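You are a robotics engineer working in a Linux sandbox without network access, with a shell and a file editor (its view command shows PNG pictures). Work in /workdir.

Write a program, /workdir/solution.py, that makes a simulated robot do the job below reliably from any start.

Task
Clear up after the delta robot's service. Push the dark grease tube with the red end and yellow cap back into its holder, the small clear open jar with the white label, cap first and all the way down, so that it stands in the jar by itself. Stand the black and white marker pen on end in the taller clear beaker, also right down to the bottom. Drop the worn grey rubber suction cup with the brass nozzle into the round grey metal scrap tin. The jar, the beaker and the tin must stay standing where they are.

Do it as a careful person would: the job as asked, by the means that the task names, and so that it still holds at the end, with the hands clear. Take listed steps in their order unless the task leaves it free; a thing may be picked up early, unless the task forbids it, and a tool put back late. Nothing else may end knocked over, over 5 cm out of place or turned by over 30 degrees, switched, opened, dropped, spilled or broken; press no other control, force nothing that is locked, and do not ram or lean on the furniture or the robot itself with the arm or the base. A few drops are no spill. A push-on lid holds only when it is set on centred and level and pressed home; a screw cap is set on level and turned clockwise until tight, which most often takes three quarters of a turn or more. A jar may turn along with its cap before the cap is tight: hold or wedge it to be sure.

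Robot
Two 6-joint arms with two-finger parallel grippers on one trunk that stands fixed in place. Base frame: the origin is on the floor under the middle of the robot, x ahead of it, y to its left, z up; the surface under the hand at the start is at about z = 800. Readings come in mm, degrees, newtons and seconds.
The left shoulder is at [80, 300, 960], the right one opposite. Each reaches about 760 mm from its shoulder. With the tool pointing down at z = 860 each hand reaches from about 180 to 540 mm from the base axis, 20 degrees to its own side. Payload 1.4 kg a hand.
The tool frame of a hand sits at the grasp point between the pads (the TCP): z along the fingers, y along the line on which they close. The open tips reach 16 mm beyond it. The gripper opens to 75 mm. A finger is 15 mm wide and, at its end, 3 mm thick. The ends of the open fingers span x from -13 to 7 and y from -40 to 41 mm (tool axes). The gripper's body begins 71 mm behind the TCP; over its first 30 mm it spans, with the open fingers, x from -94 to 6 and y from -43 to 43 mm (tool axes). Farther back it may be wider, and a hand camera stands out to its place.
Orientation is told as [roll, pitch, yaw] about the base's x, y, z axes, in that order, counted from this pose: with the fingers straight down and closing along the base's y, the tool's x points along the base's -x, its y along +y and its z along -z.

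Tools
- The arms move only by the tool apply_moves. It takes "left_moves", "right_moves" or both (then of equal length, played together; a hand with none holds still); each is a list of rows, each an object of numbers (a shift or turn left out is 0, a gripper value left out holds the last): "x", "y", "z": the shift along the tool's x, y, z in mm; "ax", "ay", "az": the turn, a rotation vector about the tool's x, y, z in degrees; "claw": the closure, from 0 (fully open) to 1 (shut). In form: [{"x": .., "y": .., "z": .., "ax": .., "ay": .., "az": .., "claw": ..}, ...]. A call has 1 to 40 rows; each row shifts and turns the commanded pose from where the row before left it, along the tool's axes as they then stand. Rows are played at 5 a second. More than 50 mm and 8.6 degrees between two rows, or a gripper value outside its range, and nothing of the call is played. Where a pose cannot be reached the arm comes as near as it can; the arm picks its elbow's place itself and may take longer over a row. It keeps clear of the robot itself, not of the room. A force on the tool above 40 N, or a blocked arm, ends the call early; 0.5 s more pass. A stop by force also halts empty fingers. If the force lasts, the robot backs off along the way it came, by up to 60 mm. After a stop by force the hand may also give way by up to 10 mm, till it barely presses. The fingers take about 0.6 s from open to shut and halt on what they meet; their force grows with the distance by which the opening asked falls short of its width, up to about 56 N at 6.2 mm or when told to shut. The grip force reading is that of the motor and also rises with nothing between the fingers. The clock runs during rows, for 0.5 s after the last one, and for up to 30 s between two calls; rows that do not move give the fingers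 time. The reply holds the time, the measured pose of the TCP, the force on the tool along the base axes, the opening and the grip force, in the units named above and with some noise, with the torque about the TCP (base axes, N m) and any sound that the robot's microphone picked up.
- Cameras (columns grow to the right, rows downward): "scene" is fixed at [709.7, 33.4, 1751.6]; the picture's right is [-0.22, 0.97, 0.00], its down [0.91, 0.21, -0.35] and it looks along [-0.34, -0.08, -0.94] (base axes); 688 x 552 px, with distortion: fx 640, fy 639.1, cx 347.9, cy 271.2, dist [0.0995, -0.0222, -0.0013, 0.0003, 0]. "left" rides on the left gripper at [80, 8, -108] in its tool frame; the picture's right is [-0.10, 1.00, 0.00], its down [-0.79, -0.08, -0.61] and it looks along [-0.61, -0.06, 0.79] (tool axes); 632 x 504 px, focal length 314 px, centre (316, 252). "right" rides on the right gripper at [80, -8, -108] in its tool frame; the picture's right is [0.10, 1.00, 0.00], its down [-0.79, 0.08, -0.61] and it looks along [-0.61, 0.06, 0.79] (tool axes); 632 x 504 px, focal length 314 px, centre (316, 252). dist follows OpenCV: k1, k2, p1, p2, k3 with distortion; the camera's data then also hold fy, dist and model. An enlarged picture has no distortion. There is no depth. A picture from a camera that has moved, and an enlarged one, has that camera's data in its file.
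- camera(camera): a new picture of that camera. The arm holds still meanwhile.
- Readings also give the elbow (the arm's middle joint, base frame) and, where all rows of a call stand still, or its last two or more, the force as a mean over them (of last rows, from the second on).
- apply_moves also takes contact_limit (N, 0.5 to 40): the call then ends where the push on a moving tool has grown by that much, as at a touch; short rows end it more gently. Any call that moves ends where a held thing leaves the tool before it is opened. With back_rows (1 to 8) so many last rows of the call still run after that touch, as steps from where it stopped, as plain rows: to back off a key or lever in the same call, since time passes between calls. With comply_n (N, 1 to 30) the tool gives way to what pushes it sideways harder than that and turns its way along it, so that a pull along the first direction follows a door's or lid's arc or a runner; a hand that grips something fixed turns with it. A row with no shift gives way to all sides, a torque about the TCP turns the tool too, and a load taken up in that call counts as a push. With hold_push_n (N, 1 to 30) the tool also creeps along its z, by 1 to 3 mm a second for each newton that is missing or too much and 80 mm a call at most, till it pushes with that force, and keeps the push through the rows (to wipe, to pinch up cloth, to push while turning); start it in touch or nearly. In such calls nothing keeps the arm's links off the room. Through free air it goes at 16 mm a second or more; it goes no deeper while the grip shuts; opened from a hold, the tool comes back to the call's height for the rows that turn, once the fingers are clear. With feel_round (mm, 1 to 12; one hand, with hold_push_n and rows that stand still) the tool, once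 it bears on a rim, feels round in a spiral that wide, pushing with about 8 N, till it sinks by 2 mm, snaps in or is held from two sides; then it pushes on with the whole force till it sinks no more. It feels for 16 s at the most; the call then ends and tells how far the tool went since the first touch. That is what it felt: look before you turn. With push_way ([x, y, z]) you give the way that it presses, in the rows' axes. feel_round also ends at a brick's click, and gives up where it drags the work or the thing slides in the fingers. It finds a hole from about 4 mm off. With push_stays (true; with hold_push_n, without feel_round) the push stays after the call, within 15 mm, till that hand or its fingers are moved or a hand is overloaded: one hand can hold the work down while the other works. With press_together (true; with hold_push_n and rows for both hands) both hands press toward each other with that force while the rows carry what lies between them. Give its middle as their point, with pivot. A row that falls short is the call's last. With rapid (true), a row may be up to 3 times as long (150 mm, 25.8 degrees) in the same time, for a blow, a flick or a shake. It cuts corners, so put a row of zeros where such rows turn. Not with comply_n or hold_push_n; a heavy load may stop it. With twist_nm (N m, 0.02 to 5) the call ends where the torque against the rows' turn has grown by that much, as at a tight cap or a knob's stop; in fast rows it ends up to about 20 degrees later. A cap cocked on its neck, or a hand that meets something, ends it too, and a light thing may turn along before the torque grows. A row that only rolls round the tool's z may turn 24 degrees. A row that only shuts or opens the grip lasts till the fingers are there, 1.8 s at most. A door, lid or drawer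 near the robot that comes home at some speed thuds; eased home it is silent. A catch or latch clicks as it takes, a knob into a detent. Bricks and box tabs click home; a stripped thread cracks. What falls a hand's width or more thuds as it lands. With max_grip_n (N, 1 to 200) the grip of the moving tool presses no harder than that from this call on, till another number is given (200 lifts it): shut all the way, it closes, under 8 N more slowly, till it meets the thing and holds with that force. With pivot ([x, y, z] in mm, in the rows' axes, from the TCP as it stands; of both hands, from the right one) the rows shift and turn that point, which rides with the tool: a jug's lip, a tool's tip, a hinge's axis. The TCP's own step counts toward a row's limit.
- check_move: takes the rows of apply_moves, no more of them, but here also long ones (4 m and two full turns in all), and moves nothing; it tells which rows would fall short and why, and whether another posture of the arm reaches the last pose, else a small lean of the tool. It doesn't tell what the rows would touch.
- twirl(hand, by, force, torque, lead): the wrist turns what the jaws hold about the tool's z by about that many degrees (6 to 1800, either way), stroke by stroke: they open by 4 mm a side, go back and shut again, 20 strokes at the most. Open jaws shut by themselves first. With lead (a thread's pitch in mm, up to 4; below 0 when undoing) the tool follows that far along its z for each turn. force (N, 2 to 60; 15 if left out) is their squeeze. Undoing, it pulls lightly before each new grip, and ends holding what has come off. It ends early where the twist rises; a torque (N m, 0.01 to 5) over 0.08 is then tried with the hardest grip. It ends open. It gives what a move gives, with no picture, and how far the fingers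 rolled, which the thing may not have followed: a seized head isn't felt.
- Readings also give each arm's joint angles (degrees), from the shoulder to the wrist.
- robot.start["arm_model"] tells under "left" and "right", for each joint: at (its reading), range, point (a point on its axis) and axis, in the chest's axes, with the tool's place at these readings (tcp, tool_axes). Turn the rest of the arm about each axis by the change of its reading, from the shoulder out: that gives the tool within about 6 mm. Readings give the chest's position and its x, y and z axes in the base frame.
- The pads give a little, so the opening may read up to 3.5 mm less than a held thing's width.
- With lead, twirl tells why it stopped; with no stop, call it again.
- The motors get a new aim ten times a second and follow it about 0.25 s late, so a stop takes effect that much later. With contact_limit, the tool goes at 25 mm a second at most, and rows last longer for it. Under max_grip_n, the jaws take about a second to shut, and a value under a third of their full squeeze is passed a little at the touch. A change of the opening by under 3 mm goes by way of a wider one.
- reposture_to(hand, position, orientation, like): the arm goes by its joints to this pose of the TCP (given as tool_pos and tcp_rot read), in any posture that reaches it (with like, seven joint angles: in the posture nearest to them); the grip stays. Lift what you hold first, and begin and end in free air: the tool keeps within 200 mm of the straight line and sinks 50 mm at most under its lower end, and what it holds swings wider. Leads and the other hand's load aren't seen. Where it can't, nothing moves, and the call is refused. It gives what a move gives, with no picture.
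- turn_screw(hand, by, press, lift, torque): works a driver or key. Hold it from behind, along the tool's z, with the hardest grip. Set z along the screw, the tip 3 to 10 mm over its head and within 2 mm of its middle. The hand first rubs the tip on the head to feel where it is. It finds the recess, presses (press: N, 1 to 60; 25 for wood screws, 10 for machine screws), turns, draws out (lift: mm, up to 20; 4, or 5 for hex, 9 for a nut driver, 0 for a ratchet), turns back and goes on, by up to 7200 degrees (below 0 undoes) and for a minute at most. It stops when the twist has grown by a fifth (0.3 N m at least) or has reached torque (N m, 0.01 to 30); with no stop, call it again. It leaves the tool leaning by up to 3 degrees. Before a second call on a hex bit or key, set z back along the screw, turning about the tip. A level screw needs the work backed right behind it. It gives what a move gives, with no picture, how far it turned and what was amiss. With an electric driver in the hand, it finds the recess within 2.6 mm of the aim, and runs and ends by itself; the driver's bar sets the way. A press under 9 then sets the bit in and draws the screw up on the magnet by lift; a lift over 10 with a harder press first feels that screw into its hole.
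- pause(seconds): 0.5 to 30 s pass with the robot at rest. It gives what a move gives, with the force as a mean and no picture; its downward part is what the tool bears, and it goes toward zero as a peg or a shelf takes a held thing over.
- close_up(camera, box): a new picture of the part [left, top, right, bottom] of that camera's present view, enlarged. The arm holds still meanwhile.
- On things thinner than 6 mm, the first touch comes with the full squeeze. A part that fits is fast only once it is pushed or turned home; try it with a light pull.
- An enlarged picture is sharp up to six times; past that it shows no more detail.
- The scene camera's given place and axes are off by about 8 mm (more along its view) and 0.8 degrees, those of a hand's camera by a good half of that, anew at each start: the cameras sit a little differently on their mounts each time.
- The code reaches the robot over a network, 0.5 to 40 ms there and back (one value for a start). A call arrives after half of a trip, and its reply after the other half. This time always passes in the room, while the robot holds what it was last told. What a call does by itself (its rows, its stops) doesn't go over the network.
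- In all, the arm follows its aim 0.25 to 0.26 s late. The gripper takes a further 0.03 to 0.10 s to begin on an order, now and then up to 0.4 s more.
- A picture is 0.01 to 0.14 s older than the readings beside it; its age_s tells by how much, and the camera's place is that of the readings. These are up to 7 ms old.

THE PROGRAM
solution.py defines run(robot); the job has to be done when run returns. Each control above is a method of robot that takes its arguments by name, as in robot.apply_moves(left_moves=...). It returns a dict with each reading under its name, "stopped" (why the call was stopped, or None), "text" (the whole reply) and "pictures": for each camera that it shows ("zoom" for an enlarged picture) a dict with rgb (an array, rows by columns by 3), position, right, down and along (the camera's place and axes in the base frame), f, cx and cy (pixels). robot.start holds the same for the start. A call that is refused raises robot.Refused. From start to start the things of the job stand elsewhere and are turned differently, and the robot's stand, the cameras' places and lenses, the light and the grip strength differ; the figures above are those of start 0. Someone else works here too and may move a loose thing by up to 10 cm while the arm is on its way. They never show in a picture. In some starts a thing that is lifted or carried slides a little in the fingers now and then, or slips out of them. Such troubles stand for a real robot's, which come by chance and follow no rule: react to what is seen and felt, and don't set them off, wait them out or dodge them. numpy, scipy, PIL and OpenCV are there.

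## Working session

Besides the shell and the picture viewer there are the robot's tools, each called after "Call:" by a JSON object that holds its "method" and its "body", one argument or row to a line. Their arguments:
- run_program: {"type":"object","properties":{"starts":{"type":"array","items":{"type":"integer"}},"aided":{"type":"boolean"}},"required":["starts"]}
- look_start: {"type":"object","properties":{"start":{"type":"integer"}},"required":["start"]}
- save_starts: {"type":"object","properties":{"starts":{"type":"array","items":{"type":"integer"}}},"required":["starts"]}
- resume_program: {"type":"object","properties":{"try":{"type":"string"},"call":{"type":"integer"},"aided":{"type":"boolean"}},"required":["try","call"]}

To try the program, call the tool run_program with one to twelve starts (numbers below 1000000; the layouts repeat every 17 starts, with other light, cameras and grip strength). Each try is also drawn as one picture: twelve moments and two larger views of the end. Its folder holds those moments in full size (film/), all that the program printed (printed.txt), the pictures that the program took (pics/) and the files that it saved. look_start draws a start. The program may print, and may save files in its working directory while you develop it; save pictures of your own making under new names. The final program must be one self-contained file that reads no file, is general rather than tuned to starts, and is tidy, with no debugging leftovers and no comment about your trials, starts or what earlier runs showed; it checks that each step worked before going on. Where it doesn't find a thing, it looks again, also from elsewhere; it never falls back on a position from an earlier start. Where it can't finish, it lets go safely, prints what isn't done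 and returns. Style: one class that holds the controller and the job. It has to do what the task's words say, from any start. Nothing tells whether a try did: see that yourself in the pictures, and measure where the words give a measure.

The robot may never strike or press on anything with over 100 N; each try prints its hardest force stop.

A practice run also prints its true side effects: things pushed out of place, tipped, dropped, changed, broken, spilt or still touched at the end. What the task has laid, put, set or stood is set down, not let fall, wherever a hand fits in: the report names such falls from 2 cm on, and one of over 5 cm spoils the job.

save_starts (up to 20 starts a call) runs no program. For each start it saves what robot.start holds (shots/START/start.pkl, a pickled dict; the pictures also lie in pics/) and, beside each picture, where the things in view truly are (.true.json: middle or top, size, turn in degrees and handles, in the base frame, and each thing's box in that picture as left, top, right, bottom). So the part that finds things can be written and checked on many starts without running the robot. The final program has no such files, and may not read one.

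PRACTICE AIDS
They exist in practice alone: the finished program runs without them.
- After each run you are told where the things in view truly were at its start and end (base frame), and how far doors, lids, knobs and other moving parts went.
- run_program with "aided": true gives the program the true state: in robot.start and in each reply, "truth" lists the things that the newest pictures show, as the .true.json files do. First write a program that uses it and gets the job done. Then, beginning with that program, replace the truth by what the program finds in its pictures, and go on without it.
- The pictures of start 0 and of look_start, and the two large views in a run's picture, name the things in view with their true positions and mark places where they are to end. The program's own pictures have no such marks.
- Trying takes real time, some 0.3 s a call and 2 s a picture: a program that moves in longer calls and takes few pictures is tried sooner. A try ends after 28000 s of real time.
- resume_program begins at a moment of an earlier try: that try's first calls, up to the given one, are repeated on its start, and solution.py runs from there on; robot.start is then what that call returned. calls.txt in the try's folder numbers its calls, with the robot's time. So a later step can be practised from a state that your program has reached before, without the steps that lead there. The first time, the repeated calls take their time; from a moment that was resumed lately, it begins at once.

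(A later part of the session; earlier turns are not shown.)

Call:
{"method": "run_program", "body": {
  "starts": [37,38,39,40,41,42,43,44,45,46,47,48],
  "aided": true
}}

```text
start 37: the program ran to its end; ended at 172 s after 142 calls; force stops 0; side effects: none; picture: runs/015_start37/film.png
truly, at the start (base frame, mm): grease tube middle [420.0, 200.0, 875.0], turned -90.0 degrees; nut jar middle [480.0, 70.0, 834.0], turned -90.0 degrees; worn suction cup middle [579.0, -135.0, 823.0], turned -68.0 degrees; scrap tin middle [683.0, -10.0, 830.0], turned -148.0 degrees; marker pen middle [370.0, -70.0, 809.0], turned -90.0 degrees; water beaker middle [476.0, -103.0, 850.0], turned 61.0 degrees; down key middle [538.0, -292.0, 867.0], slid to -0.0 (shut 0.0, open 4.0); out key middle [530.0, -385.0, 867.0], slid to -0.0 (shut 0.0, open 4.0); jog-left key middle [574.0, -342.0, 867.0], slid to -0.0 (shut 0.0, open 4.0); up key middle [608.0, -292.0, 867.0], slid to -0.0 (shut 0.0, open 4.0); red reject tray middle [590.0, 350.0, 815.0], turned -93.0 degrees; jog-right key middle [574.0, -428.0, 867.0], slid to -0.0 (shut 0.0, open 4.0); home key middle [538.0, -480.0, 867.0], slid to -0.0 (shut 0.0, open 4.0); in key middle [616.0, -385.0, 867.0], slid to -0.0 (shut 0.0, open 4.0); sample tile middle [590.0, 185.0, 809.0], turned -89.0 degrees; blue tile tray middle [590.0, 185.0, 815.0], turned -88.0 degrees
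truly, at the end (base frame, mm): grease tube middle [484.0, 68.0, 879.0], turned -30.0 degrees; nut jar middle [480.0, 70.0, 834.0], turned -90.0 degrees; worn suction cup middle [700.0, -7.0, 838.0], turned -131.0 degrees; scrap tin middle [683.0, -11.0, 830.0], turned -149.0 degrees; marker pen middle [475.0, -104.0, 871.0], turned 25.0 degrees; water beaker middle [476.0, -103.0, 850.0], turned 61.0 degrees; down key middle [538.0, -292.0, 867.0], slid to -0.0 (shut 0.0, open 4.0); out key middle [530.0, -385.0, 867.0], slid to -0.0 (shut 0.0, open 4.0); spray bottle trigger middle [514.0, 516.0, 1025.0], turned to -0.0 degrees (shut 0.0, open 20.0); jog-left key middle [574.0, -342.0, 867.0], slid to -0.0 (shut 0.0, open 4.0); home key middle [538.0, -480.0, 867.0], slid to -0.0 (shut 0.0, open 4.0); jog-right key middle [574.0, -428.0, 867.0], slid to -0.0 (shut 0.0, open 4.0); up key middle [608.0, -292.0, 867.0], slid to -0.0 (shut 0.0, open 4.0); spray bottle middle [550.0, 510.0, 935.0], turned -10.0 degrees; red reject tray middle [590.0, 350.0, 815.0], turned -93.0 degrees; in key middle [616.0, -385.0, 867.0], slid to -0.0 (shut 0.0, open 4.0)
truly, parts that move: down key slides from 0 (shut) to 4 (open) mm: -0 at the start, -0 to -0 on the way, -0 at the end; out key slides from 0 (shut) to 4 (open) mm: -0 at the start, -0 to -0 on the way, -0 at the end; jog-left key slides from 0 (shut) to 4 (open) mm: -0 at the start, -0 to -0 on the way, -0 at the end; up key slides from 0 (shut) to 4 (open) mm: -0 at the start, -0 to -0 on the way, -0 at the end; jog-right key slides from 0 (shut) to 4 (open) mm: -0 at the start, -0 to -0 on the way, -0 at the end; home key slides from 0 (shut) to 4 (open) mm: -0 at the start, -0 to -0 on the way, -0 at the end;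 in key slides from 0 (shut) to 4 (open) mm: -0 at the start, -0 to -0 on the way, -0 at the end; turn key slides from 0 (shut) to 4 (open) mm: -0 at the start, -0 to -0 on the way, -0 at the end
calls 143 cpu 33

start 38: the program ran to its end; ended at 175 s after 146 calls; force stops 0; side effects: none; picture: runs/015_start38/film.png
truly, at the start (base frame, mm): grease tube middle [420.0, 200.0, 875.0], turned -90.0 degrees; nut jar middle [480.0, 70.0, 834.0], turned -90.0 degrees; worn suction cup middle [526.0, -177.0, 823.0], turned 81.0 degrees; scrap tin middle [641.0, -113.0, 830.0], turned -102.0 degrees; marker pen middle [370.0, -70.0, 809.0], turned -90.0 degrees; water beaker middle [473.0, -85.0, 850.0], turned -157.0 degrees; down key middle [538.0, -292.0, 867.0], slid to -0.0 (shut 0.0, open 4.0); up key middle [608.0, -292.0, 867.0], slid to -0.0 (shut 0.0, open 4.0); red reject tray middle [590.0, 350.0, 815.0], turned -93.0 degrees; jog-right key middle [574.0, -428.0, 867.0], slid to -0.0 (shut 0.0, open 4.0); home key middle [538.0, -480.0, 867.0], slid to -0.0 (shut 0.0, open 4.0); in key middle [616.0, -385.0, 867.0], slid to -0.0 (shut 0.0, open 4.0); sample tile middle [590.0, 185.0, 809.0], turned -89.0 degrees; blue tile tray middle [590.0, 185.0, 815.0], turned -88.0 degrees; spray bottle middle [550.0, 510.0, 935.0], turned -10.0 degrees; turn key middle [602.0, -480.0, 867.0], slid to -0.0 (shut 0.0, open 4.0)
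truly, at the end (base frame, mm): grease tube middle [484.0, 72.0, 879.0], turned -30.0 degrees; nut jar middle [480.0, 70.0, 834.0], turned -90.0 degrees; worn suction cup middle [652.0, -102.0, 838.0], turned 73.0 degrees; scrap tin middle [641.0, -113.0, 830.0], turned -102.0 degrees; marker pen middle [480.0, -85.0, 871.0], turned 34.0 degrees; water beaker middle [473.0, -85.0, 850.0], turned -157.0 degrees; down key middle [538.0, -292.0, 867.0], slid to -0.0 (shut 0.0, open 4.0); out key middle [530.0, -385.0, 867.0], slid to -0.0 (shut 0.0, open 4.0); spray bottle trigger middle [514.0, 516.0, 1025.0], turned to -0.0 degrees (shut 0.0, open 20.0); jog-left key middle [574.0, -342.0, 867.0], slid to -0.0 (shut 0.0, open 4.0); home key middle [538.0, -480.0, 867.0], slid to -0.0 (shut 0.0, open 4.0); up key middle [608.0, -292.0, 867.0], slid to -0.0 (shut 0.0, open 4.0); jog-right key middle [574.0, -428.0, 867.0], slid to -0.0 (shut 0.0, open 4.0); spray bottle middle [550.0, 510.0, 935.0], turned -10.0 degrees; red reject tray middle [590.0, 350.0, 815.0], turned -93.0 degrees; in key middle [616.0, -385.0, 867.0], slid to -0.0 (shut 0.0, open 4.0)
truly, parts that move: down key slides from 0 (shut) to 4 (open) mm: -0 at the start, -0 to -0 on the way, -0 at the end; up key slides from 0 (shut) to 4 (open) mm: -0 at the start, -0 to -0 on the way, -0 at the end; jog-right key slides from 0 (shut) to 4 (open) mm: -0 at the start, -0 to -0 on the way, -0 at the end; home key slides from 0 (shut) to 4 (open) mm: -0 at the start, -0 to -0 on the way, -0 at the end; in key slides from 0 (shut) to 4 (open) mm: -0 at the start, -0 to -0 on the way, -0 at the end; turn key slides from 0 (shut) to 4 (open) mm: -0 at the start, -0 to -0 on the way, -0 at the end; cycle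 stop key slides from 0 (shut) to 4 (open) mm: -0 at the start, -0 to -0 on the way, -0 at the end; start key slides from 0 (shut) to 4 (open) mm: -0 at the start, -0 to -0 on the way, -0 at the end
calls 147 cpu 33

start 39: the program ran to its end; ended at 186 s after 147 calls; force stops 0; side effects: none; picture: runs/015_start39/film.png
truly, at the start (base frame, mm): grease tube middle [420.0, 200.0, 875.0], turned -90.0 degrees; nut jar middle [480.0, 70.0, 834.0], turned -90.0 degrees; worn suction cup middle [568.0, -163.0, 823.0], turned -99.0 degrees; scrap tin middle [728.0, -80.0, 830.0], turned 142.0 degrees; marker pen middle [370.0, -70.0, 809.0], turned -90.0 degrees; water beaker middle [595.0, -22.0, 850.0], turned -52.0 degrees; down key middle [538.0, -292.0, 867.0], slid to -0.0 (shut 0.0, open 4.0); red reject tray middle [590.0, 350.0, 815.0], turned -93.0 degrees; up key middle [608.0, -292.0, 867.0], slid to -0.0 (shut 0.0, open 4.0); jog-right key middle [574.0, -428.0, 867.0], slid to -0.0 (shut 0.0, open 4.0); home key middle [538.0, -480.0, 867.0], slid to -0.0 (shut 0.0, open 4.0); in key middle [616.0, -385.0, 867.0], slid to -0.0 (shut 0.0, open 4.0); sample tile middle [590.0, 185.0, 809.0], turned -89.0 degrees; blue tile tray middle [590.0, 185.0, 815.0], turned -88.0 degrees; spray bottle middle [550.0, 510.0, 935.0], turned -10.0 degrees; turn key middle [602.0, -480.0, 867.0], slid to -0.0 (shut 0.0, open 4.0)
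truly, at the end (base frame, mm): grease tube middle [482.0, 69.0, 879.0], turned -31.0 degrees; nut jar middle [480.0, 70.0, 834.0], turned -90.0 degrees; worn suction cup middle [740.0, -78.0, 838.0], turned -89.0 degrees; scrap tin middle [728.0, -80.0, 830.0], turned 142.0 degrees; marker pen middle [595.0, -19.0, 871.0], turned 24.0 degrees; water beaker middle [594.0, -22.0, 850.0], turned -51.0 degrees; down key middle [538.0, -292.0, 867.0], slid to -0.0 (shut 0.0, open 4.0); out key middle [530.0, -385.0, 867.0], slid to -0.0 (shut 0.0, open 4.0); spray bottle trigger middle [514.0, 516.0, 1025.0], turned to -0.0 degrees (shut 0.0, open 20.0); jog-left key middle [574.0, -342.0, 867.0], slid to -0.0 (shut 0.0, open 4.0); home key middle [538.0, -480.0, 867.0], slid to -0.0 (shut 0.0, open 4.0); jog-right key middle [574.0, -428.0, 867.0], slid to -0.0 (shut 0.0, open 4.0); up key middle [608.0, -292.0, 867.0], slid to -0.0 (shut 0.0, open 4.0); spray bottle middle [550.0, 510.0, 935.0], turned -10.0 degrees; red reject tray middle [590.0, 350.0, 815.0], turned -93.0 degrees; in key middle [616.0, -385.0, 867.0], slid to -0.0 (shut 0.0, open 4.0)
truly, parts that move: down key slides from 0 (shut) to 4 (open) mm: -0 at the start, -0 to -0 on the way, -0 at the end; up key slides from 0 (shut) to 4 (open) mm: -0 at the start, -0 to -0 on the way, -0 at the end; jog-right key slides from 0 (shut) to 4 (open) mm: -0 at the start, -0 to -0 on the way, -0 at the end; home key slides from 0 (shut) to 4 (open) mm: -0 at the start, -0 to -0 on the way, -0 at the end; in key slides from 0 (shut) to 4 (open) mm: -0 at the start, -0 to -0 on the way, -0 at the end; turn key slides from 0 (shut) to 4 (open) mm: -0 at the start, -0 to -0 on the way, -0 at the end; cycle stop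 key slides from 0 (shut) to 4 (open) mm: -0 at the start, -0 to -0 on the way, -0 at the end; start key slides from 0 (shut) to 4 (open) mm: -0 at the start, -0 to -0 on the way, -0 at the end
63 TROUBLE the pen is no longer where it was
calls 148 cpu 37

start 40: the program ran to its end; ended at 245 s after 177 calls; force stops 0; side effects: none; picture: runs/015_start40/film.png
truly, at the start (base frame, mm): grease tube middle [420.0, 200.0, 875.0], turned -90.0 degrees; nut jar middle [480.0, 70.0, 834.0], turned -90.0 degrees; worn suction cup middle [597.0, -211.0, 823.0], turned -100.0 degrees; scrap tin middle [685.0, -67.0, 830.0], turned 9.0 degrees; marker pen middle [370.0, -70.0, 809.0], turned -90.0 degrees; water beaker middle [511.0, -40.0, 850.0], turned 8.0 degrees; down key middle [538.0, -292.0, 867.0], slid to -0.0 (shut 0.0, open 4.0); up key middle [608.0, -292.0, 867.0], slid to -0.0 (shut 0.0, open 4.0); red reject tray middle [590.0, 350.0, 815.0], turned -93.0 degrees; jog-right key middle [574.0, -428.0, 867.0], slid to -0.0 (shut 0.0, open 4.0); home key middle [538.0, -480.0, 867.0], slid to -0.0 (shut 0.0, open 4.0); in key middle [616.0, -385.0, 867.0], slid to -0.0 (shut 0.0, open 4.0); sample tile middle [590.0, 185.0, 809.0], turned -89.0 degrees; blue tile tray middle [590.0, 185.0, 815.0], turned -88.0 degrees; spray bottle middle [550.0, 510.0, 935.0], turned -10.0 degrees; turn key middle [602.0, -480.0, 867.0], slid to -0.0 (shut 0.0, open 4.0)
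truly, at the end (base frame, mm): grease tube middle [483.0, 67.0, 879.0], turned -20.0 degrees; nut jar middle [480.0, 70.0, 834.0], turned -90.0 degrees; worn suction cup middle [696.0, -65.0, 838.0], turned -38.0 degrees; scrap tin middle [685.0, -67.0, 830.0], turned 9.0 degrees; marker pen middle [513.0, -39.0, 871.0], turned 34.0 degrees; water beaker middle [511.0, -40.0, 850.0], turned 8.0 degrees; down key middle [538.0, -292.0, 867.0], slid to -0.0 (shut 0.0, open 4.0); out key middle [530.0, -385.0, 867.0], slid to -0.0 (shut 0.0, open 4.0); spray bottle trigger middle [514.0, 516.0, 1025.0], turned to -0.0 degrees (shut 0.0, open 20.0); jog-left key middle [574.0, -342.0, 867.0], slid to -0.0 (shut 0.0, open 4.0); home key middle [538.0, -480.0, 867.0], slid to -0.0 (shut 0.0, open 4.0); up key middle [608.0, -292.0, 867.0], slid to -0.0 (shut 0.0, open 4.0); jog-right key middle [574.0, -428.0, 867.0], slid to -0.0 (shut 0.0, open 4.0); spray bottle middle [550.0, 510.0, 935.0], turned -10.0 degrees; in key middle [616.0, -385.0, 867.0], slid to -0.0 (shut 0.0, open 4.0); red reject tray middle [590.0, 350.0, 815.0], turned -93.0 degrees
truly, parts that move: down key slides from 0 (shut) to 4 (open) mm: -0 at the start, -0 to -0 on the way, -0 at the end; up key slides from 0 (shut) to 4 (open) mm: -0 at the start, -0 to -0 on the way, -0 at the end; jog-right key slides from 0 (shut) to 4 (open) mm: -0 at the start, -0 to -0 on the way, -0 at the end; home key slides from 0 (shut) to 4 (open) mm: -0 at the start, -0 to -0 on the way, -0 at the end; in key slides from 0 (shut) to 4 (open) mm: -0 at the start, -0 to -0 on the way, -0 at the end; turn key slides from 0 (shut) to 4 (open) mm: -0 at the start, -0 to -0 on the way, -0 at the end; cycle stop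 key slides from 0 (shut) to 4 (open) mm: -0 at the start, -0 to -0 on the way, -0 at the end; start key slides from 0 (shut) to 4 (open) mm: -0 at the start, -0 to -0 on the way, -0 at the end
31 SLIDE tube [-0.1 -0.1 24.3  0.7  2.2 -0.1] err [ 2.4 -2.3 -0.2] tilt 3/4
32 TROUBLE the left arm did not get where it should: stopped in row 9 (left hand): the held thing left the tool; the comm
50 TROUBLE the tube has slipped out
55 SLIDE tube [ 7.2 -0.1 35.6 -0.1 -0.7  1.1] err [ 3.  -2.4  0.8] tilt 1/0
calls 178 cpu 72

start 41: the program ran to its end; ended at 191 s after 149 calls; force stops 0; side effects: none; picture: runs/015_start41/film.png
truly, at the start (base frame, mm): grease tube middle [420.0, 250.0, 875.0], turned -90.0 degrees; nut jar middle [480.0, 120.0, 834.0], turned -90.0 degrees; worn suction cup middle [519.0, -153.0, 823.0], turned 87.0 degrees; scrap tin middle [592.0, 58.0, 830.0], turned 105.0 degrees; marker pen middle [370.0, -20.0, 809.0], turned -90.0 degrees; water beaker middle [609.0, -103.0, 850.0], turned 22.0 degrees; down key middle [538.0, -242.0, 867.0], slid to -0.0 (shut 0.0, open 4.0); jog-left key middle [574.0, -292.0, 867.0], slid to -0.0 (shut 0.0, open 4.0); up key middle [608.0, -242.0, 867.0], slid to -0.0 (shut 0.0, open 4.0); cycle stop key middle [538.0, -485.0, 867.0], slid to -0.0 (shut 0.0, open 4.0); start key middle [602.0, -485.0, 867.0], slid to -0.0 (shut 0.0, open 4.0); sample tile middle [590.0, 235.0, 809.0], turned -89.0 degrees; blue tile tray middle [590.0, 235.0, 815.0], turned -88.0 degrees; red reject tray middle [590.0, 400.0, 815.0], turned -93.0 degrees; spray bottle middle [550.0, 560.0, 935.0], turned -10.0 degrees; speed dial middle [688.0, -522.0, 873.0], turned to 90.0 degrees (shut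 0.0, open 90.0)
truly, at the end (base frame, mm): grease tube middle [483.0, 124.0, 879.0], turned -138.0 degrees; nut jar middle [480.0, 120.0, 834.0], turned -90.0 degrees; worn suction cup middle [604.0, 62.0, 838.0], turned -176.0 degrees; scrap tin middle [592.0, 58.0, 830.0], turned 105.0 degrees; marker pen middle [612.0, -103.0, 871.0], turned 26.0 degrees; water beaker middle [609.0, -103.0, 850.0], turned 22.0 degrees; out key middle [530.0, -335.0, 867.0], slid to -0.0 (shut 0.0, open 4.0); down key middle [538.0, -242.0, 867.0], slid to -0.0 (shut 0.0, open 4.0); jog-left key middle [574.0, -292.0, 867.0], slid to -0.0 (shut 0.0, open 4.0); home key middle [538.0, -430.0, 867.0], slid to -0.0 (shut 0.0, open 4.0); jog-right key middle [574.0, -378.0, 867.0], slid to -0.0 (shut 0.0, open 4.0); cycle stop key middle [538.0, -485.0, 867.0], slid to -0.0 (shut 0.0, open 4.0); up key middle [608.0, -242.0, 867.0], slid to -0.0 (shut 0.0, open 4.0); spray bottle trigger middle [514.0, 566.0, 1025.0], turned to -0.0 degrees (shut 0.0, open 20.0); in key middle [616.0, -335.0, 867.0], slid to -0.0 (shut 0.0, open 4.0); turn key middle [602.0, -430.0, 867.0], slid to -0.0 (shut 0.0, open 4.0)
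truly, parts that move: down key slides from 0 (shut) to 4 (open) mm: -0 at the start, -0 to -0 on the way, -0 at the end; jog-left key slides from 0 (shut) to 4 (open) mm: -0 at the start, -0 to -0 on the way, -0 at the end; up key slides from 0 (shut) to 4 (open) mm: -0 at the start, -0 to -0 on the way, -0 at the end; cycle stop key slides from 0 (shut) to 4 (open) mm: -0 at the start, -0 to -0 on the way, -0 at the end; start key slides from 0 (shut) to 4 (open) mm: -0 at the start, -0 to -0 on the way, -0 at the end; speed dial turns from 0 (shut) to 90 (open) degrees: 90 at the start, 90 to 90 on the way, 90 at the end; out key slides from 0 (shut) to 4 (open) mm: -0 at the start, -0 to -0 on the way, -0 at the end; in key slides from 0 (shut) to 4 (open) mm: -0 at the start, -0 to -0 on the way, -0 at the end
calls 150 cpu 40

start 42: the program ran to its end; ended at 176 s after 142 calls; force stops 0; side effects: none; picture: runs/015_start42/film.png
truly, at the start (base frame, mm): grease tube middle [420.0, 250.0, 875.0], turned -90.0 degrees; nut jar middle [480.0, 120.0, 834.0], turned -90.0 degrees; worn suction cup middle [478.0, -81.0, 823.0], turned 115.0 degrees; scrap tin middle [579.0, 2.0, 830.0], turned -174.0 degrees; marker pen middle [370.0, -20.0, 809.0], turned -90.0 degrees; water beaker middle [577.0, -124.0, 850.0], turned -123.0 degrees; out key middle [530.0, -335.0, 867.0], slid to -0.0 (shut 0.0, open 4.0); down key middle [538.0, -242.0, 867.0], slid to -0.0 (shut 0.0, open 4.0); jog-left key middle [574.0, -292.0, 867.0], slid to -0.0 (shut 0.0, open 4.0); home key middle [538.0, -430.0, 867.0], slid to -0.0 (shut 0.0, open 4.0); jog-right key middle [574.0, -378.0, 867.0], slid to -0.0 (shut 0.0, open 4.0); up key middle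 [608.0, -242.0, 867.0], slid to -0.0 (shut 0.0, open 4.0); in key middle [616.0, -335.0, 867.0], slid to -0.0 (shut 0.0, open 4.0); cycle stop key middle [538.0, -485.0, 867.0], slid to -0.0 (shut 0.0, open 4.0); turn key middle [602.0, -430.0, 867.0], slid to -0.0 (shut 0.0, open 4.0); start key middle [602.0, -485.0, 867.0], slid to -0.0 (shut 0.0, open 4.0)
truly, at the end (base frame, mm): grease tube middle [481.0, 120.0, 879.0], turned -20.0 degrees; nut jar middle [480.0, 120.0, 834.0], turned -90.0 degrees; worn suction cup middle [596.0, 4.0, 834.0], turned 133.0 degrees; scrap tin middle [579.0, 2.0, 830.0], turned -174.0 degrees; marker pen middle [577.0, -122.0, 871.0], turned 15.0 degrees; water beaker middle [577.0, -124.0, 850.0], turned -123.0 degrees; out key middle [530.0, -335.0, 867.0], slid to -0.0 (shut 0.0, open 4.0); down key middle [538.0, -242.0, 867.0], slid to -0.0 (shut 0.0, open 4.0); jog-left key middle [574.0, -292.0, 867.0], slid to -0.0 (shut 0.0, open 4.0); home key middle [538.0, -430.0, 867.0], slid to -0.0 (shut 0.0, open 4.0); jog-right key middle [574.0, -378.0, 867.0], slid to -0.0 (shut 0.0, open 4.0); cycle stop key middle [538.0, -485.0, 867.0], slid to -0.0 (shut 0.0, open 4.0); up key middle [608.0, -242.0, 867.0], slid to -0.0 (shut 0.0, open 4.0); spray bottle trigger middle [514.0, 566.0, 1025.0], turned to -0.0 degrees (shut 0.0, open 20.0); sample tile middle [590.0, 235.0, 809.0], turned -89.0 degrees; blue tile tray middle [590.0, 235.0, 815.0], turned -88.0 degrees
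truly, parts that move: out key slides from 0 (shut) to 4 (open) mm: -0 at the start, -0 to -0 on the way, -0 at the end; down key slides from 0 (shut) to 4 (open) mm: -0 at the start, -0 to -0 on the way, -0 at the end; jog-left key slides from 0 (shut) to 4 (open) mm: -0 at the start, -0 to -0 on the way, -0 at the end; home key slides from 0 (shut) to 4 (open) mm: -0 at the start, -0 to -0 on the way, -0 at the end; jog-right key slides from 0 (shut) to 4 (open) mm: -0 at the start, -0 to -0 on the way, -0 at the end; up key slides from 0 (shut) to 4 (open) mm: -0 at the start, -0 to -0 on the way, -0 at the end; in key slides from 0 (shut) to 4 (open) mm: -0 at the start, -0 to -0 on the way, -0 at the end; cycle stop key slides from 0 (shut) to 4 (open) mm: -0 at the start, -0 to -0 on the way, -0 at the end
calls 143 cpu 40

start 43: the program ran to its end; ended at 174 s after 146 calls; force stops 0; side effects: none; picture: runs/015_start43/film.png
truly, at the start (base frame, mm): grease tube middle [420.0, 200.0, 875.0], turned -90.0 degrees; nut jar middle [480.0, 70.0, 834.0], turned -90.0 degrees; worn suction cup middle [508.0, -186.0, 823.0], turned -127.0 degrees; scrap tin middle [663.0, -55.0, 830.0], turned -60.0 degrees; marker pen middle [370.0, -70.0, 809.0], turned -90.0 degrees; water beaker middle [515.0, -52.0, 850.0], turned -81.0 degrees; down key middle [538.0, -292.0, 867.0], slid to -0.0 (shut 0.0, open 4.0); out key middle [530.0, -385.0, 867.0], slid to -0.0 (shut 0.0, open 4.0); jog-left key middle [574.0, -342.0, 867.0], slid to -0.0 (shut 0.0, open 4.0); red reject tray middle [590.0, 350.0, 815.0], turned -93.0 degrees; up key middle [608.0, -292.0, 867.0], slid to -0.0 (shut 0.0, open 4.0); jog-right key middle [574.0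, -428.0, 867.0], slid to -0.0 (shut 0.0, open 4.0); home key middle [538.0, -480.0, 867.0], slid to -0.0 (shut 0.0, open 4.0); sample tile middle [590.0, 185.0, 809.0], turned -89.0 degrees; blue tile tray middle [590.0, 185.0, 815.0], turned -88.0 degrees; in key middle [616.0, -385.0, 867.0], slid to -0.0 (shut 0.0, open 4.0)
truly, at the end (base frame, mm): grease tube middle [484.0, 67.0, 879.0], turned -30.0 degrees; nut jar middle [480.0, 70.0, 834.0], turned -90.0 degrees; worn suction cup middle [668.0, -46.0, 838.0], turned -59.0 degrees; scrap tin middle [663.0, -55.0, 830.0], turned -60.0 degrees; marker pen middle [514.0, -51.0, 871.0], turned 34.0 degrees; water beaker middle [515.0, -52.0, 850.0], turned -81.0 degrees; down key middle [538.0, -292.0, 867.0], slid to -0.0 (shut 0.0, open 4.0); out key middle [530.0, -385.0, 867.0], slid to -0.0 (shut 0.0, open 4.0); spray bottle trigger middle [514.0, 516.0, 1025.0], turned to -0.0 degrees (shut 0.0, open 20.0); jog-left key middle [574.0, -342.0, 867.0], slid to -0.0 (shut 0.0, open 4.0); home key middle [538.0, -480.0, 867.0], slid to -0.0 (shut 0.0, open 4.0); jog-right key middle [574.0, -428.0, 867.0], slid to -0.0 (shut 0.0, open 4.0); up key middle [608.0, -292.0, 867.0], slid to -0.0 (shut 0.0, open 4.0); spray bottle middle [550.0, 510.0, 935.0], turned -10.0 degrees; red reject tray middle [590.0, 350.0, 815.0], turned -93.0 degrees; in key middle [616.0, -385.0, 867.0], slid to -0.0 (shut 0.0, open 4.0)
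truly, parts that move: down key slides from 0 (shut) to 4 (open) mm: -0 at the start, -0 to -0 on the way, -0 at the end; out key slides from 0 (shut) to 4 (open) mm: -0 at the start, -0 to -0 on the way, -0 at the end; jog-left key slides from 0 (shut) to 4 (open) mm: -0 at the start, -0 to -0 on the way, -0 at the end; up key slides from 0 (shut) to 4 (open) mm: -0 at the start, -0 to -0 on the way, -0 at the end; jog-right key slides from 0 (shut) to 4 (open) mm: -0 at the start, -0 to -0 on the way, -0 at the end; home key slides from 0 (shut) to 4 (open) mm: -0 at the start, -0 to -0 on the way, -0 at the end; in key slides from 0 (shut) to 4 (open) mm: -0 at the start, -0 to -0 on the way, -0 at the end; turn key slides from 0 (shut) to 4 (open) mm: -0 at the start, -0 to -0 on the way, -0 at the end
calls 147 cpu 37

start 44: the program ran to its end; ended at 181 s after 148 calls; force stops 0; side effects: none; picture: runs/015_start44/film.png
truly, at the start (base frame, mm): grease tube middle [420.0, 200.0, 875.0], turned -90.0 degrees; nut jar middle [480.0, 70.0, 834.0], turned -90.0 degrees; worn suction cup middle [531.0, -172.0, 823.0], turned 27.0 degrees; scrap tin middle [708.0, -92.0, 830.0], turned -41.0 degrees; marker pen middle [370.0, -70.0, 809.0], turned -90.0 degrees; water beaker middle [509.0, -33.0, 850.0], turned -69.0 degrees; down key middle [538.0, -292.0, 867.0], slid to -0.0 (shut 0.0, open 4.0); out key middle [530.0, -385.0, 867.0], slid to -0.0 (shut 0.0, open 4.0); jog-left key middle [574.0, -342.0, 867.0], slid to -0.0 (shut 0.0, open 4.0); up key middle [608.0, -292.0, 867.0], slid to -0.0 (shut 0.0, open 4.0); red reject tray middle [590.0, 350.0, 815.0], turned -93.0 degrees; jog-right key middle [574.0, -428.0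, 867.0], slid to -0.0 (shut 0.0, open 4.0); home key middle [538.0, -480.0, 867.0], slid to -0.0 (shut 0.0, open 4.0); in key middle [616.0, -385.0, 867.0], slid to -0.0 (shut 0.0, open 4.0); sample tile middle [590.0, 185.0, 809.0], turned -89.0 degrees; blue tile tray middle [590.0, 185.0, 815.0], turned -88.0 degrees
truly, at the end (base frame, mm): grease tube middle [482.0, 69.0, 879.0], turned -30.0 degrees; nut jar middle [480.0, 70.0, 834.0], turned -90.0 degrees; worn suction cup middle [718.0, -84.0, 838.0], turned 44.0 degrees; scrap tin middle [708.0, -92.0, 830.0], turned -42.0 degrees; marker pen middle [514.0, -33.0, 871.0], turned 36.0 degrees; water beaker middle [509.0, -33.0, 850.0], turned -69.0 degrees; down key middle [538.0, -292.0, 867.0], slid to -0.0 (shut 0.0, open 4.0); out key middle [530.0, -385.0, 867.0], slid to -0.0 (shut 0.0, open 4.0); spray bottle trigger middle [514.0, 516.0, 1025.0], turned to -0.0 degrees (shut 0.0, open 20.0); jog-left key middle [574.0, -342.0, 867.0], slid to -0.0 (shut 0.0, open 4.0); home key middle [538.0, -480.0, 867.0], slid to -0.0 (shut 0.0, open 4.0); jog-right key middle [574.0, -428.0, 867.0], slid to -0.0 (shut 0.0, open 4.0); up key middle [608.0, -292.0, 867.0], slid to -0.0 (shut 0.0, open 4.0); spray bottle middle [550.0, 510.0, 935.0], turned -10.0 degrees; red reject tray middle [590.0, 350.0, 815.0], turned -93.0 degrees; in key middle [616.0, -385.0, 867.0], slid to -0.0 (shut 0.0, open 4.0)
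truly, parts that move: down key slides from 0 (shut) to 4 (open) mm: -0 at the start, -0 to -0 on the way, -0 at the end; out key slides from 0 (shut) to 4 (open) mm: -0 at the start, -0 to -0 on the way, -0 at the end; jog-left key slides from 0 (shut) to 4 (open) mm: -0 at the start, -0 to -0 on the way, -0 at the end; up key slides from 0 (shut) to 4 (open) mm: -0 at the start, -0 to -0 on the way, -0 at the end; jog-right key slides from 0 (shut) to 4 (open) mm: -0 at the start, -0 to -0 on the way, -0 at the end; home key slides from 0 (shut) to 4 (open) mm: -0 at the start, -0 to -0 on the way, -0 at the end; in key slides from 0 (shut) to 4 (open) mm: -0 at the start, -0 to -0 on the way, -0 at the end; turn key slides from 0 (shut) to 4 (open) mm: -0 at the start, -0 to -0 on the way, -0 at the end
calls 149 cpu 38

start 45: the program ran to its end; ended at 196 s after 149 calls; force stops 0; side effects: none; picture: runs/015_start45/film.png
truly, at the start (base frame, mm): grease tube middle [420.0, 250.0, 875.0], turned -90.0 degrees; nut jar middle [480.0, 120.0, 834.0], turned -90.0 degrees; worn suction cup middle [480.0, -153.0, 823.0], turned 41.0 degrees; scrap tin middle [647.0, 42.0, 830.0], turned -83.0 degrees; marker pen middle [370.0, -20.0, 809.0], turned -90.0 degrees; water beaker middle [598.0, -120.0, 850.0], turned -50.0 degrees; out key middle [530.0, -335.0, 867.0], slid to -0.0 (shut 0.0, open 4.0); down key middle [538.0, -242.0, 867.0], slid to -0.0 (shut 0.0, open 4.0); jog-left key middle [574.0, -292.0, 867.0], slid to -0.0 (shut 0.0, open 4.0); home key middle [538.0, -430.0, 867.0], slid to -0.0 (shut 0.0, open 4.0); jog-right key middle [574.0, -378.0, 867.0], slid to -0.0 (shut 0.0, open 4.0); up key middle [608.0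, -242.0, 867.0], slid to -0.0 (shut 0.0, open 4.0); in key middle [616.0, -335.0, 867.0], slid to -0.0 (shut 0.0, open 4.0); cycle stop key middle [538.0, -485.0, 867.0], slid to -0.0 (shut 0.0, open 4.0); turn key middle [602.0, -430.0, 867.0], slid to -0.0 (shut 0.0, open 4.0); start key middle [602.0, -485.0, 867.0], slid to -0.0 (shut 0.0, open 4.0)
truly, at the end (base frame, mm): grease tube middle [484.0, 122.0, 879.0], turned -139.0 degrees; nut jar middle [480.0, 120.0, 834.0], turned -90.0 degrees; worn suction cup middle [654.0, 49.0, 838.0], turned 112.0 degrees; scrap tin middle [647.0, 42.0, 830.0], turned -83.0 degrees; marker pen middle [599.0, -119.0, 871.0], turned -47.0 degrees; water beaker middle [596.0, -119.0, 850.0], turned -51.0 degrees; out key middle [530.0, -335.0, 867.0], slid to -0.0 (shut 0.0, open 4.0); down key middle [538.0, -242.0, 867.0], slid to -0.0 (shut 0.0, open 4.0); jog-left key middle [574.0, -292.0, 867.0], slid to -0.0 (shut 0.0, open 4.0); home key middle [538.0, -430.0, 867.0], slid to -0.0 (shut 0.0, open 4.0); jog-right key middle [574.0, -378.0, 867.0], slid to -0.0 (shut 0.0, open 4.0); spray bottle trigger middle [514.0, 566.0, 1025.0], turned to -0.0 degrees (shut 0.0, open 20.0); cycle stop key middle [538.0, -485.0, 867.0], slid to -0.0 (shut 0.0, open 4.0); up key middle [608.0, -242.0, 867.0], slid to -0.0 (shut 0.0, open 4.0); sample tile middle [590.0, 235.0, 809.0], turned -89.0 degrees; blue tile tray middle [590.0, 235.0, 815.0], turned -88.0 degrees
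truly, parts that move: out key slides from 0 (shut) to 4 (open) mm: -0 at the start, -0 to -0 on the way, -0 at the end; down key slides from 0 (shut) to 4 (open) mm: -0 at the start, -0 to -0 on the way, -0 at the end; jog-left key slides from 0 (shut) to 4 (open) mm: -0 at the start, -0 to -0 on the way, -0 at the end; home key slides from 0 (shut) to 4 (open) mm: -0 at the start, -0 to -0 on the way, -0 at the end; jog-right key slides from 0 (shut) to 4 (open) mm: -0 at the start, -0 to -0 on the way, -0 at the end; up key slides from 0 (shut) to 4 (open) mm: -0 at the start, -0 to -0 on the way, -0 at the end; in key slides from 0 (shut) to 4 (open) mm: -0 at the start, -0 to -0 on the way, -0 at the end; cycle stop key slides from 0 (shut) to 4 (open) mm: -0 at the start, -0 to -0 on the way, -0 at the end
59 TROUBLE the pen is no longer where it was
calls 150 cpu 41

start 46: the program ran to its end; ended at 179 s after 145 calls; force stops 0; side effects: none; picture: runs/015_start46/film.png
truly, at the start (base frame, mm): grease tube middle [420.0, 200.0, 875.0], turned -90.0 degrees; nut jar middle [480.0, 70.0, 834.0], turned -90.0 degrees; worn suction cup middle [549.0, -162.0, 823.0], turned -152.0 degrees; scrap tin middle [697.0, -98.0, 830.0], turned 7.0 degrees; marker pen middle [370.0, -70.0, 809.0], turned -90.0 degrees; water beaker middle [527.0, -23.0, 850.0], turned 8.0 degrees; down key middle [538.0, -292.0, 867.0], slid to -0.0 (shut 0.0, open 4.0); out key middle [530.0, -385.0, 867.0], slid to -0.0 (shut 0.0, open 4.0); jog-left key middle [574.0, -342.0, 867.0], slid to -0.0 (shut 0.0, open 4.0); red reject tray middle [590.0, 350.0, 815.0], turned -93.0 degrees; up key middle [608.0, -292.0, 867.0], slid to -0.0 (shut 0.0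, open 4.0); jog-right key middle [574.0, -428.0, 867.0], slid to -0.0 (shut 0.0, open 4.0); home key middle [538.0, -480.0, 867.0], slid to -0.0 (shut 0.0, open 4.0); in key middle [616.0, -385.0, 867.0], slid to -0.0 (shut 0.0, open 4.0); sample tile middle [590.0, 185.0, 809.0], turned -89.0 degrees; blue tile tray middle [590.0, 185.0, 815.0], turned -88.0 degrees
truly, at the end (base frame, mm): grease tube middle [485.0, 68.0, 879.0], turned -31.0 degrees; nut jar middle [480.0, 70.0, 834.0], turned -90.0 degrees; worn suction cup middle [713.0, -88.0, 835.0], turned -134.0 degrees; scrap tin middle [698.0, -98.0, 830.0], turned 7.0 degrees; marker pen middle [525.0, -23.0, 871.0], turned 30.0 degrees; water beaker middle [527.0, -23.0, 850.0], turned 8.0 degrees; down key middle [538.0, -292.0, 867.0], slid to -0.0 (shut 0.0, open 4.0); out key middle [530.0, -385.0, 867.0], slid to -0.0 (shut 0.0, open 4.0); spray bottle trigger middle [514.0, 516.0, 1025.0], turned to -0.0 degrees (shut 0.0, open 20.0); jog-left key middle [574.0, -342.0, 867.0], slid to -0.0 (shut 0.0, open 4.0); home key middle [538.0, -480.0, 867.0], slid to -0.0 (shut 0.0, open 4.0); up key middle [608.0, -292.0, 867.0], slid to -0.0 (shut 0.0, open 4.0); jog-right key middle [574.0, -428.0, 867.0], slid to -0.0 (shut 0.0, open 4.0); spray bottle middle [550.0, 510.0, 935.0], turned -10.0 degrees; red reject tray middle [590.0, 350.0, 815.0], turned -93.0 degrees; sample tile middle [590.0, 185.0, 809.0], turned -89.0 degrees
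truly, parts that move: down key slides from 0 (shut) to 4 (open) mm: -0 at the start, -0 to -0 on the way, -0 at the end; out key slides from 0 (shut) to 4 (open) mm: -0 at the start, -0 to -0 on the way, -0 at the end; jog-left key slides from 0 (shut) to 4 (open) mm: -0 at the start, -0 to -0 on the way, -0 at the end; up key slides from 0 (shut) to 4 (open) mm: -0 at the start, -0 to -0 on the way, -0 at the end; jog-right key slides from 0 (shut) to 4 (open) mm: -0 at the start, -0 to -0 on the way, -0 at the end; home key slides from 0 (shut) to 4 (open) mm: -0 at the start, -0 to -0 on the way, -0 at the end; in key slides from 0 (shut) to 4 (open) mm: -0 at the start, -0 to -0 on the way, -0 at the end; turn key slides from 0 (shut) to 4 (open) mm: -0 at the start, -0 to -0 on the way, -0 at the end
calls 146 cpu 40

start 47: the program ran to its end; ended at 213 s after 159 calls; force stops 0; side effects: none; picture: runs/015_start47/film.png
truly, at the start (base frame, mm): grease tube middle [470.0, 200.0, 875.0], turned -90.0 degrees; nut jar middle [530.0, 70.0, 834.0], turned -90.0 degrees; worn suction cup middle [584.0, -180.0, 823.0], turned 51.0 degrees; scrap tin middle [711.0, -36.0, 830.0], turned -46.0 degrees; marker pen middle [420.0, -70.0, 809.0], turned -90.0 degrees; water beaker middle [576.0, -35.0, 850.0], turned -43.0 degrees; down key middle [588.0, -292.0, 867.0], slid to -0.0 (shut 0.0, open 4.0); jog-left key middle [624.0, -342.0, 867.0], slid to -0.0 (shut 0.0, open 4.0); jog-right key middle [624.0, -428.0, 867.0], slid to -0.0 (shut 0.0, open 4.0); red reject tray middle [640.0, 350.0, 815.0], turned -93.0 degrees; home key middle [588.0, -480.0, 867.0], slid to -0.0 (shut 0.0, open 4.0); up key middle [658.0, -292.0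, 867.0], slid to -0.0 (shut 0.0, open 4.0); sample tile middle [640.0, 185.0, 809.0], turned -89.0 degrees; in key middle [666.0, -385.0, 867.0], slid to -0.0 (shut 0.0, open 4.0); blue tile tray middle [640.0, 185.0, 815.0], turned -88.0 degrees; spray bottle middle [600.0, 510.0, 935.0], turned -10.0 degrees
truly, at the end (base frame, mm): grease tube middle [533.0, 67.0, 879.0], turned -30.0 degrees; nut jar middle [530.0, 70.0, 834.0], turned -90.0 degrees; worn suction cup middle [718.0, -28.0, 838.0], turned 77.0 degrees; scrap tin middle [711.0, -36.0, 830.0], turned -46.0 degrees; marker pen middle [576.0, -35.0, 871.0], turned 31.0 degrees; water beaker middle [576.0, -35.0, 850.0], turned -43.0 degrees; down key middle [588.0, -292.0, 867.0], slid to -0.0 (shut 0.0, open 4.0); out key middle [580.0, -385.0, 867.0], slid to -0.0 (shut 0.0, open 4.0); spray bottle trigger middle [564.0, 516.0, 1025.0], turned to -0.0 degrees (shut 0.0, open 20.0); jog-left key middle [624.0, -342.0, 867.0], slid to -0.0 (shut 0.0, open 4.0); home key middle [588.0, -480.0, 867.0], slid to -0.0 (shut 0.0, open 4.0); jog-right key middle [624.0, -428.0, 867.0], slid to -0.0 (shut 0.0, open 4.0); up key middle [658.0, -292.0, 867.0], slid to -0.0 (shut 0.0, open 4.0); spray bottle middle [600.0, 510.0, 935.0], turned -10.0 degrees; cycle stop key middle [588.0, -535.0, 867.0], slid to -0.0 (shut 0.0, open 4.0); red reject tray middle [640.0, 350.0, 815.0], turned -93.0 degrees
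truly, parts that move: down key slides from 0 (shut) to 4 (open) mm: -0 at the start, -0 to -0 on the way, -0 at the end; jog-left key slides from 0 (shut) to 4 (open) mm: -0 at the start, -0 to -0 on the way, -0 at the end; jog-right key slides from 0 (shut) to 4 (open) mm: -0 at the start, -0 to -0 on the way, -0 at the end; home key slides from 0 (shut) to 4 (open) mm: -0 at the start, -0 to -0 on the way, -0 at the end; up key slides from 0 (shut) to 4 (open) mm: -0 at the start, -0 to -0 on the way, -0 at the end; in key slides from 0 (shut) to 4 (open) mm: -0 at the start, -0 to -0 on the way, -0 at the end; cycle stop key slides from 0 (shut) to 4 (open) mm: -0 at the start, -0 to -0 on the way, -0 at the end; turn key slides from 0 (shut) to 4 (open) mm: -0 at the start, -0 to -0 on the way, -0 at the end
35 SLIDE tube [ 8.5 -0.   3.7 -0.  -2.2  0.3] err [-7.2  0.7  3.1] tilt 1/1
108 TROUBLE the cup is no longer where it was
calls 160 cpu 56

start 48: the program ran to its end; ended at 182 s after 152 calls; force stops 0; side effects: none; picture: runs/015_start48/film.png
truly, at the start (base frame, mm): grease tube middle [420.0, 200.0, 875.0], turned -90.0 degrees; nut jar middle [480.0, 70.0, 834.0], turned -90.0 degrees; worn suction cup middle [539.0, -204.0, 823.0], turned 130.0 degrees; scrap tin middle [616.0, -93.0, 830.0], turned 4.0 degrees; marker pen middle [370.0, -70.0, 809.0], turned -90.0 degrees; water beaker middle [479.0, -96.0, 850.0], turned 101.0 degrees; down key middle [538.0, -292.0, 867.0], slid to -0.0 (shut 0.0, open 4.0); out key middle [530.0, -385.0, 867.0], slid to -0.0 (shut 0.0, open 4.0); jog-left key middle [574.0, -342.0, 867.0], slid to -0.0 (shut 0.0, open 4.0); up key middle [608.0, -292.0, 867.0], slid to -0.0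 (shut 0.0, open 4.0); red reject tray middle [590.0, 350.0, 815.0], turned -93.0 degrees; home key middle [538.0, -480.0, 867.0], slid to -0.0 (shut 0.0, open 4.0); in key middle [616.0, -385.0, 867.0], slid to -0.0 (shut 0.0, open 4.0); sample tile middle [590.0, 185.0, 809.0], turned -89.0 degrees; blue tile tray middle [590.0, 185.0, 815.0], turned -88.0 degrees; spray bottle middle [550.0, 510.0, 935.0], turned -10.0 degrees
truly, at the end (base frame, mm): grease tube middle [484.0, 66.0, 879.0], turned -30.0 degrees; nut jar middle [480.0, 70.0, 834.0], turned -90.0 degrees; worn suction cup middle [621.0, -88.0, 849.0], turned 75.0 degrees; scrap tin middle [616.0, -93.0, 830.0], turned 4.0 degrees; marker pen middle [484.0, -96.0, 871.0], turned 34.0 degrees; water beaker middle [479.0, -96.0, 850.0], turned 101.0 degrees; down key middle [538.0, -292.0, 867.0], slid to -0.0 (shut 0.0, open 4.0); out key middle [530.0, -385.0, 867.0], slid to -0.0 (shut 0.0, open 4.0); jog-left key middle [574.0, -342.0, 867.0], slid to -0.0 (shut 0.0, open 4.0); spray bottle trigger middle [514.0, 516.0, 1025.0], turned to -0.0 degrees (shut 0.0, open 20.0); home key middle [538.0, -480.0, 867.0], slid to -0.0 (shut 0.0, open 4.0); up key middle [608.0, -292.0, 867.0], slid to -0.0 (shut 0.0, open 4.0); jog-right key middle [574.0, -428.0, 867.0], slid to -0.0 (shut 0.0, open 4.0); spray bottle middle [550.0, 510.0, 935.0], turned -10.0 degrees; in key middle [616.0, -385.0, 867.0], slid to -0.0 (shut 0.0, open 4.0); red reject tray middle [590.0, 350.0, 815.0], turned -93.0 degrees
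truly, parts that move: down key slides from 0 (shut) to 4 (open) mm: -0 at the start, -0 to -0 on the way, -0 at the end; out key slides from 0 (shut) to 4 (open) mm: -0 at the start, -0 to -0 on the way, -0 at the end; jog-left key slides from 0 (shut) to 4 (open) mm: -0 at the start, -0 to -0 on the way, -0 at the end; up key slides from 0 (shut) to 4 (open) mm: -0 at the start, -0 to -0 on the way, -0 at the end; home key slides from 0 (shut) to 4 (open) mm: -0 at the start, -0 to -0 on the way, -0 at the end; in key slides from 0 (shut) to 4 (open) mm: -0 at the start, -0 to -0 on the way, -0 at the end; turn key slides from 0 (shut) to 4 (open) mm: -0 at the start, -0 to -0 on the way, -0 at the end; start key slides from 0 (shut) to 4 (open) mm: -0 at the start, -0 to -0 on the way, -0 at the end
calls 153 cpu 36
```

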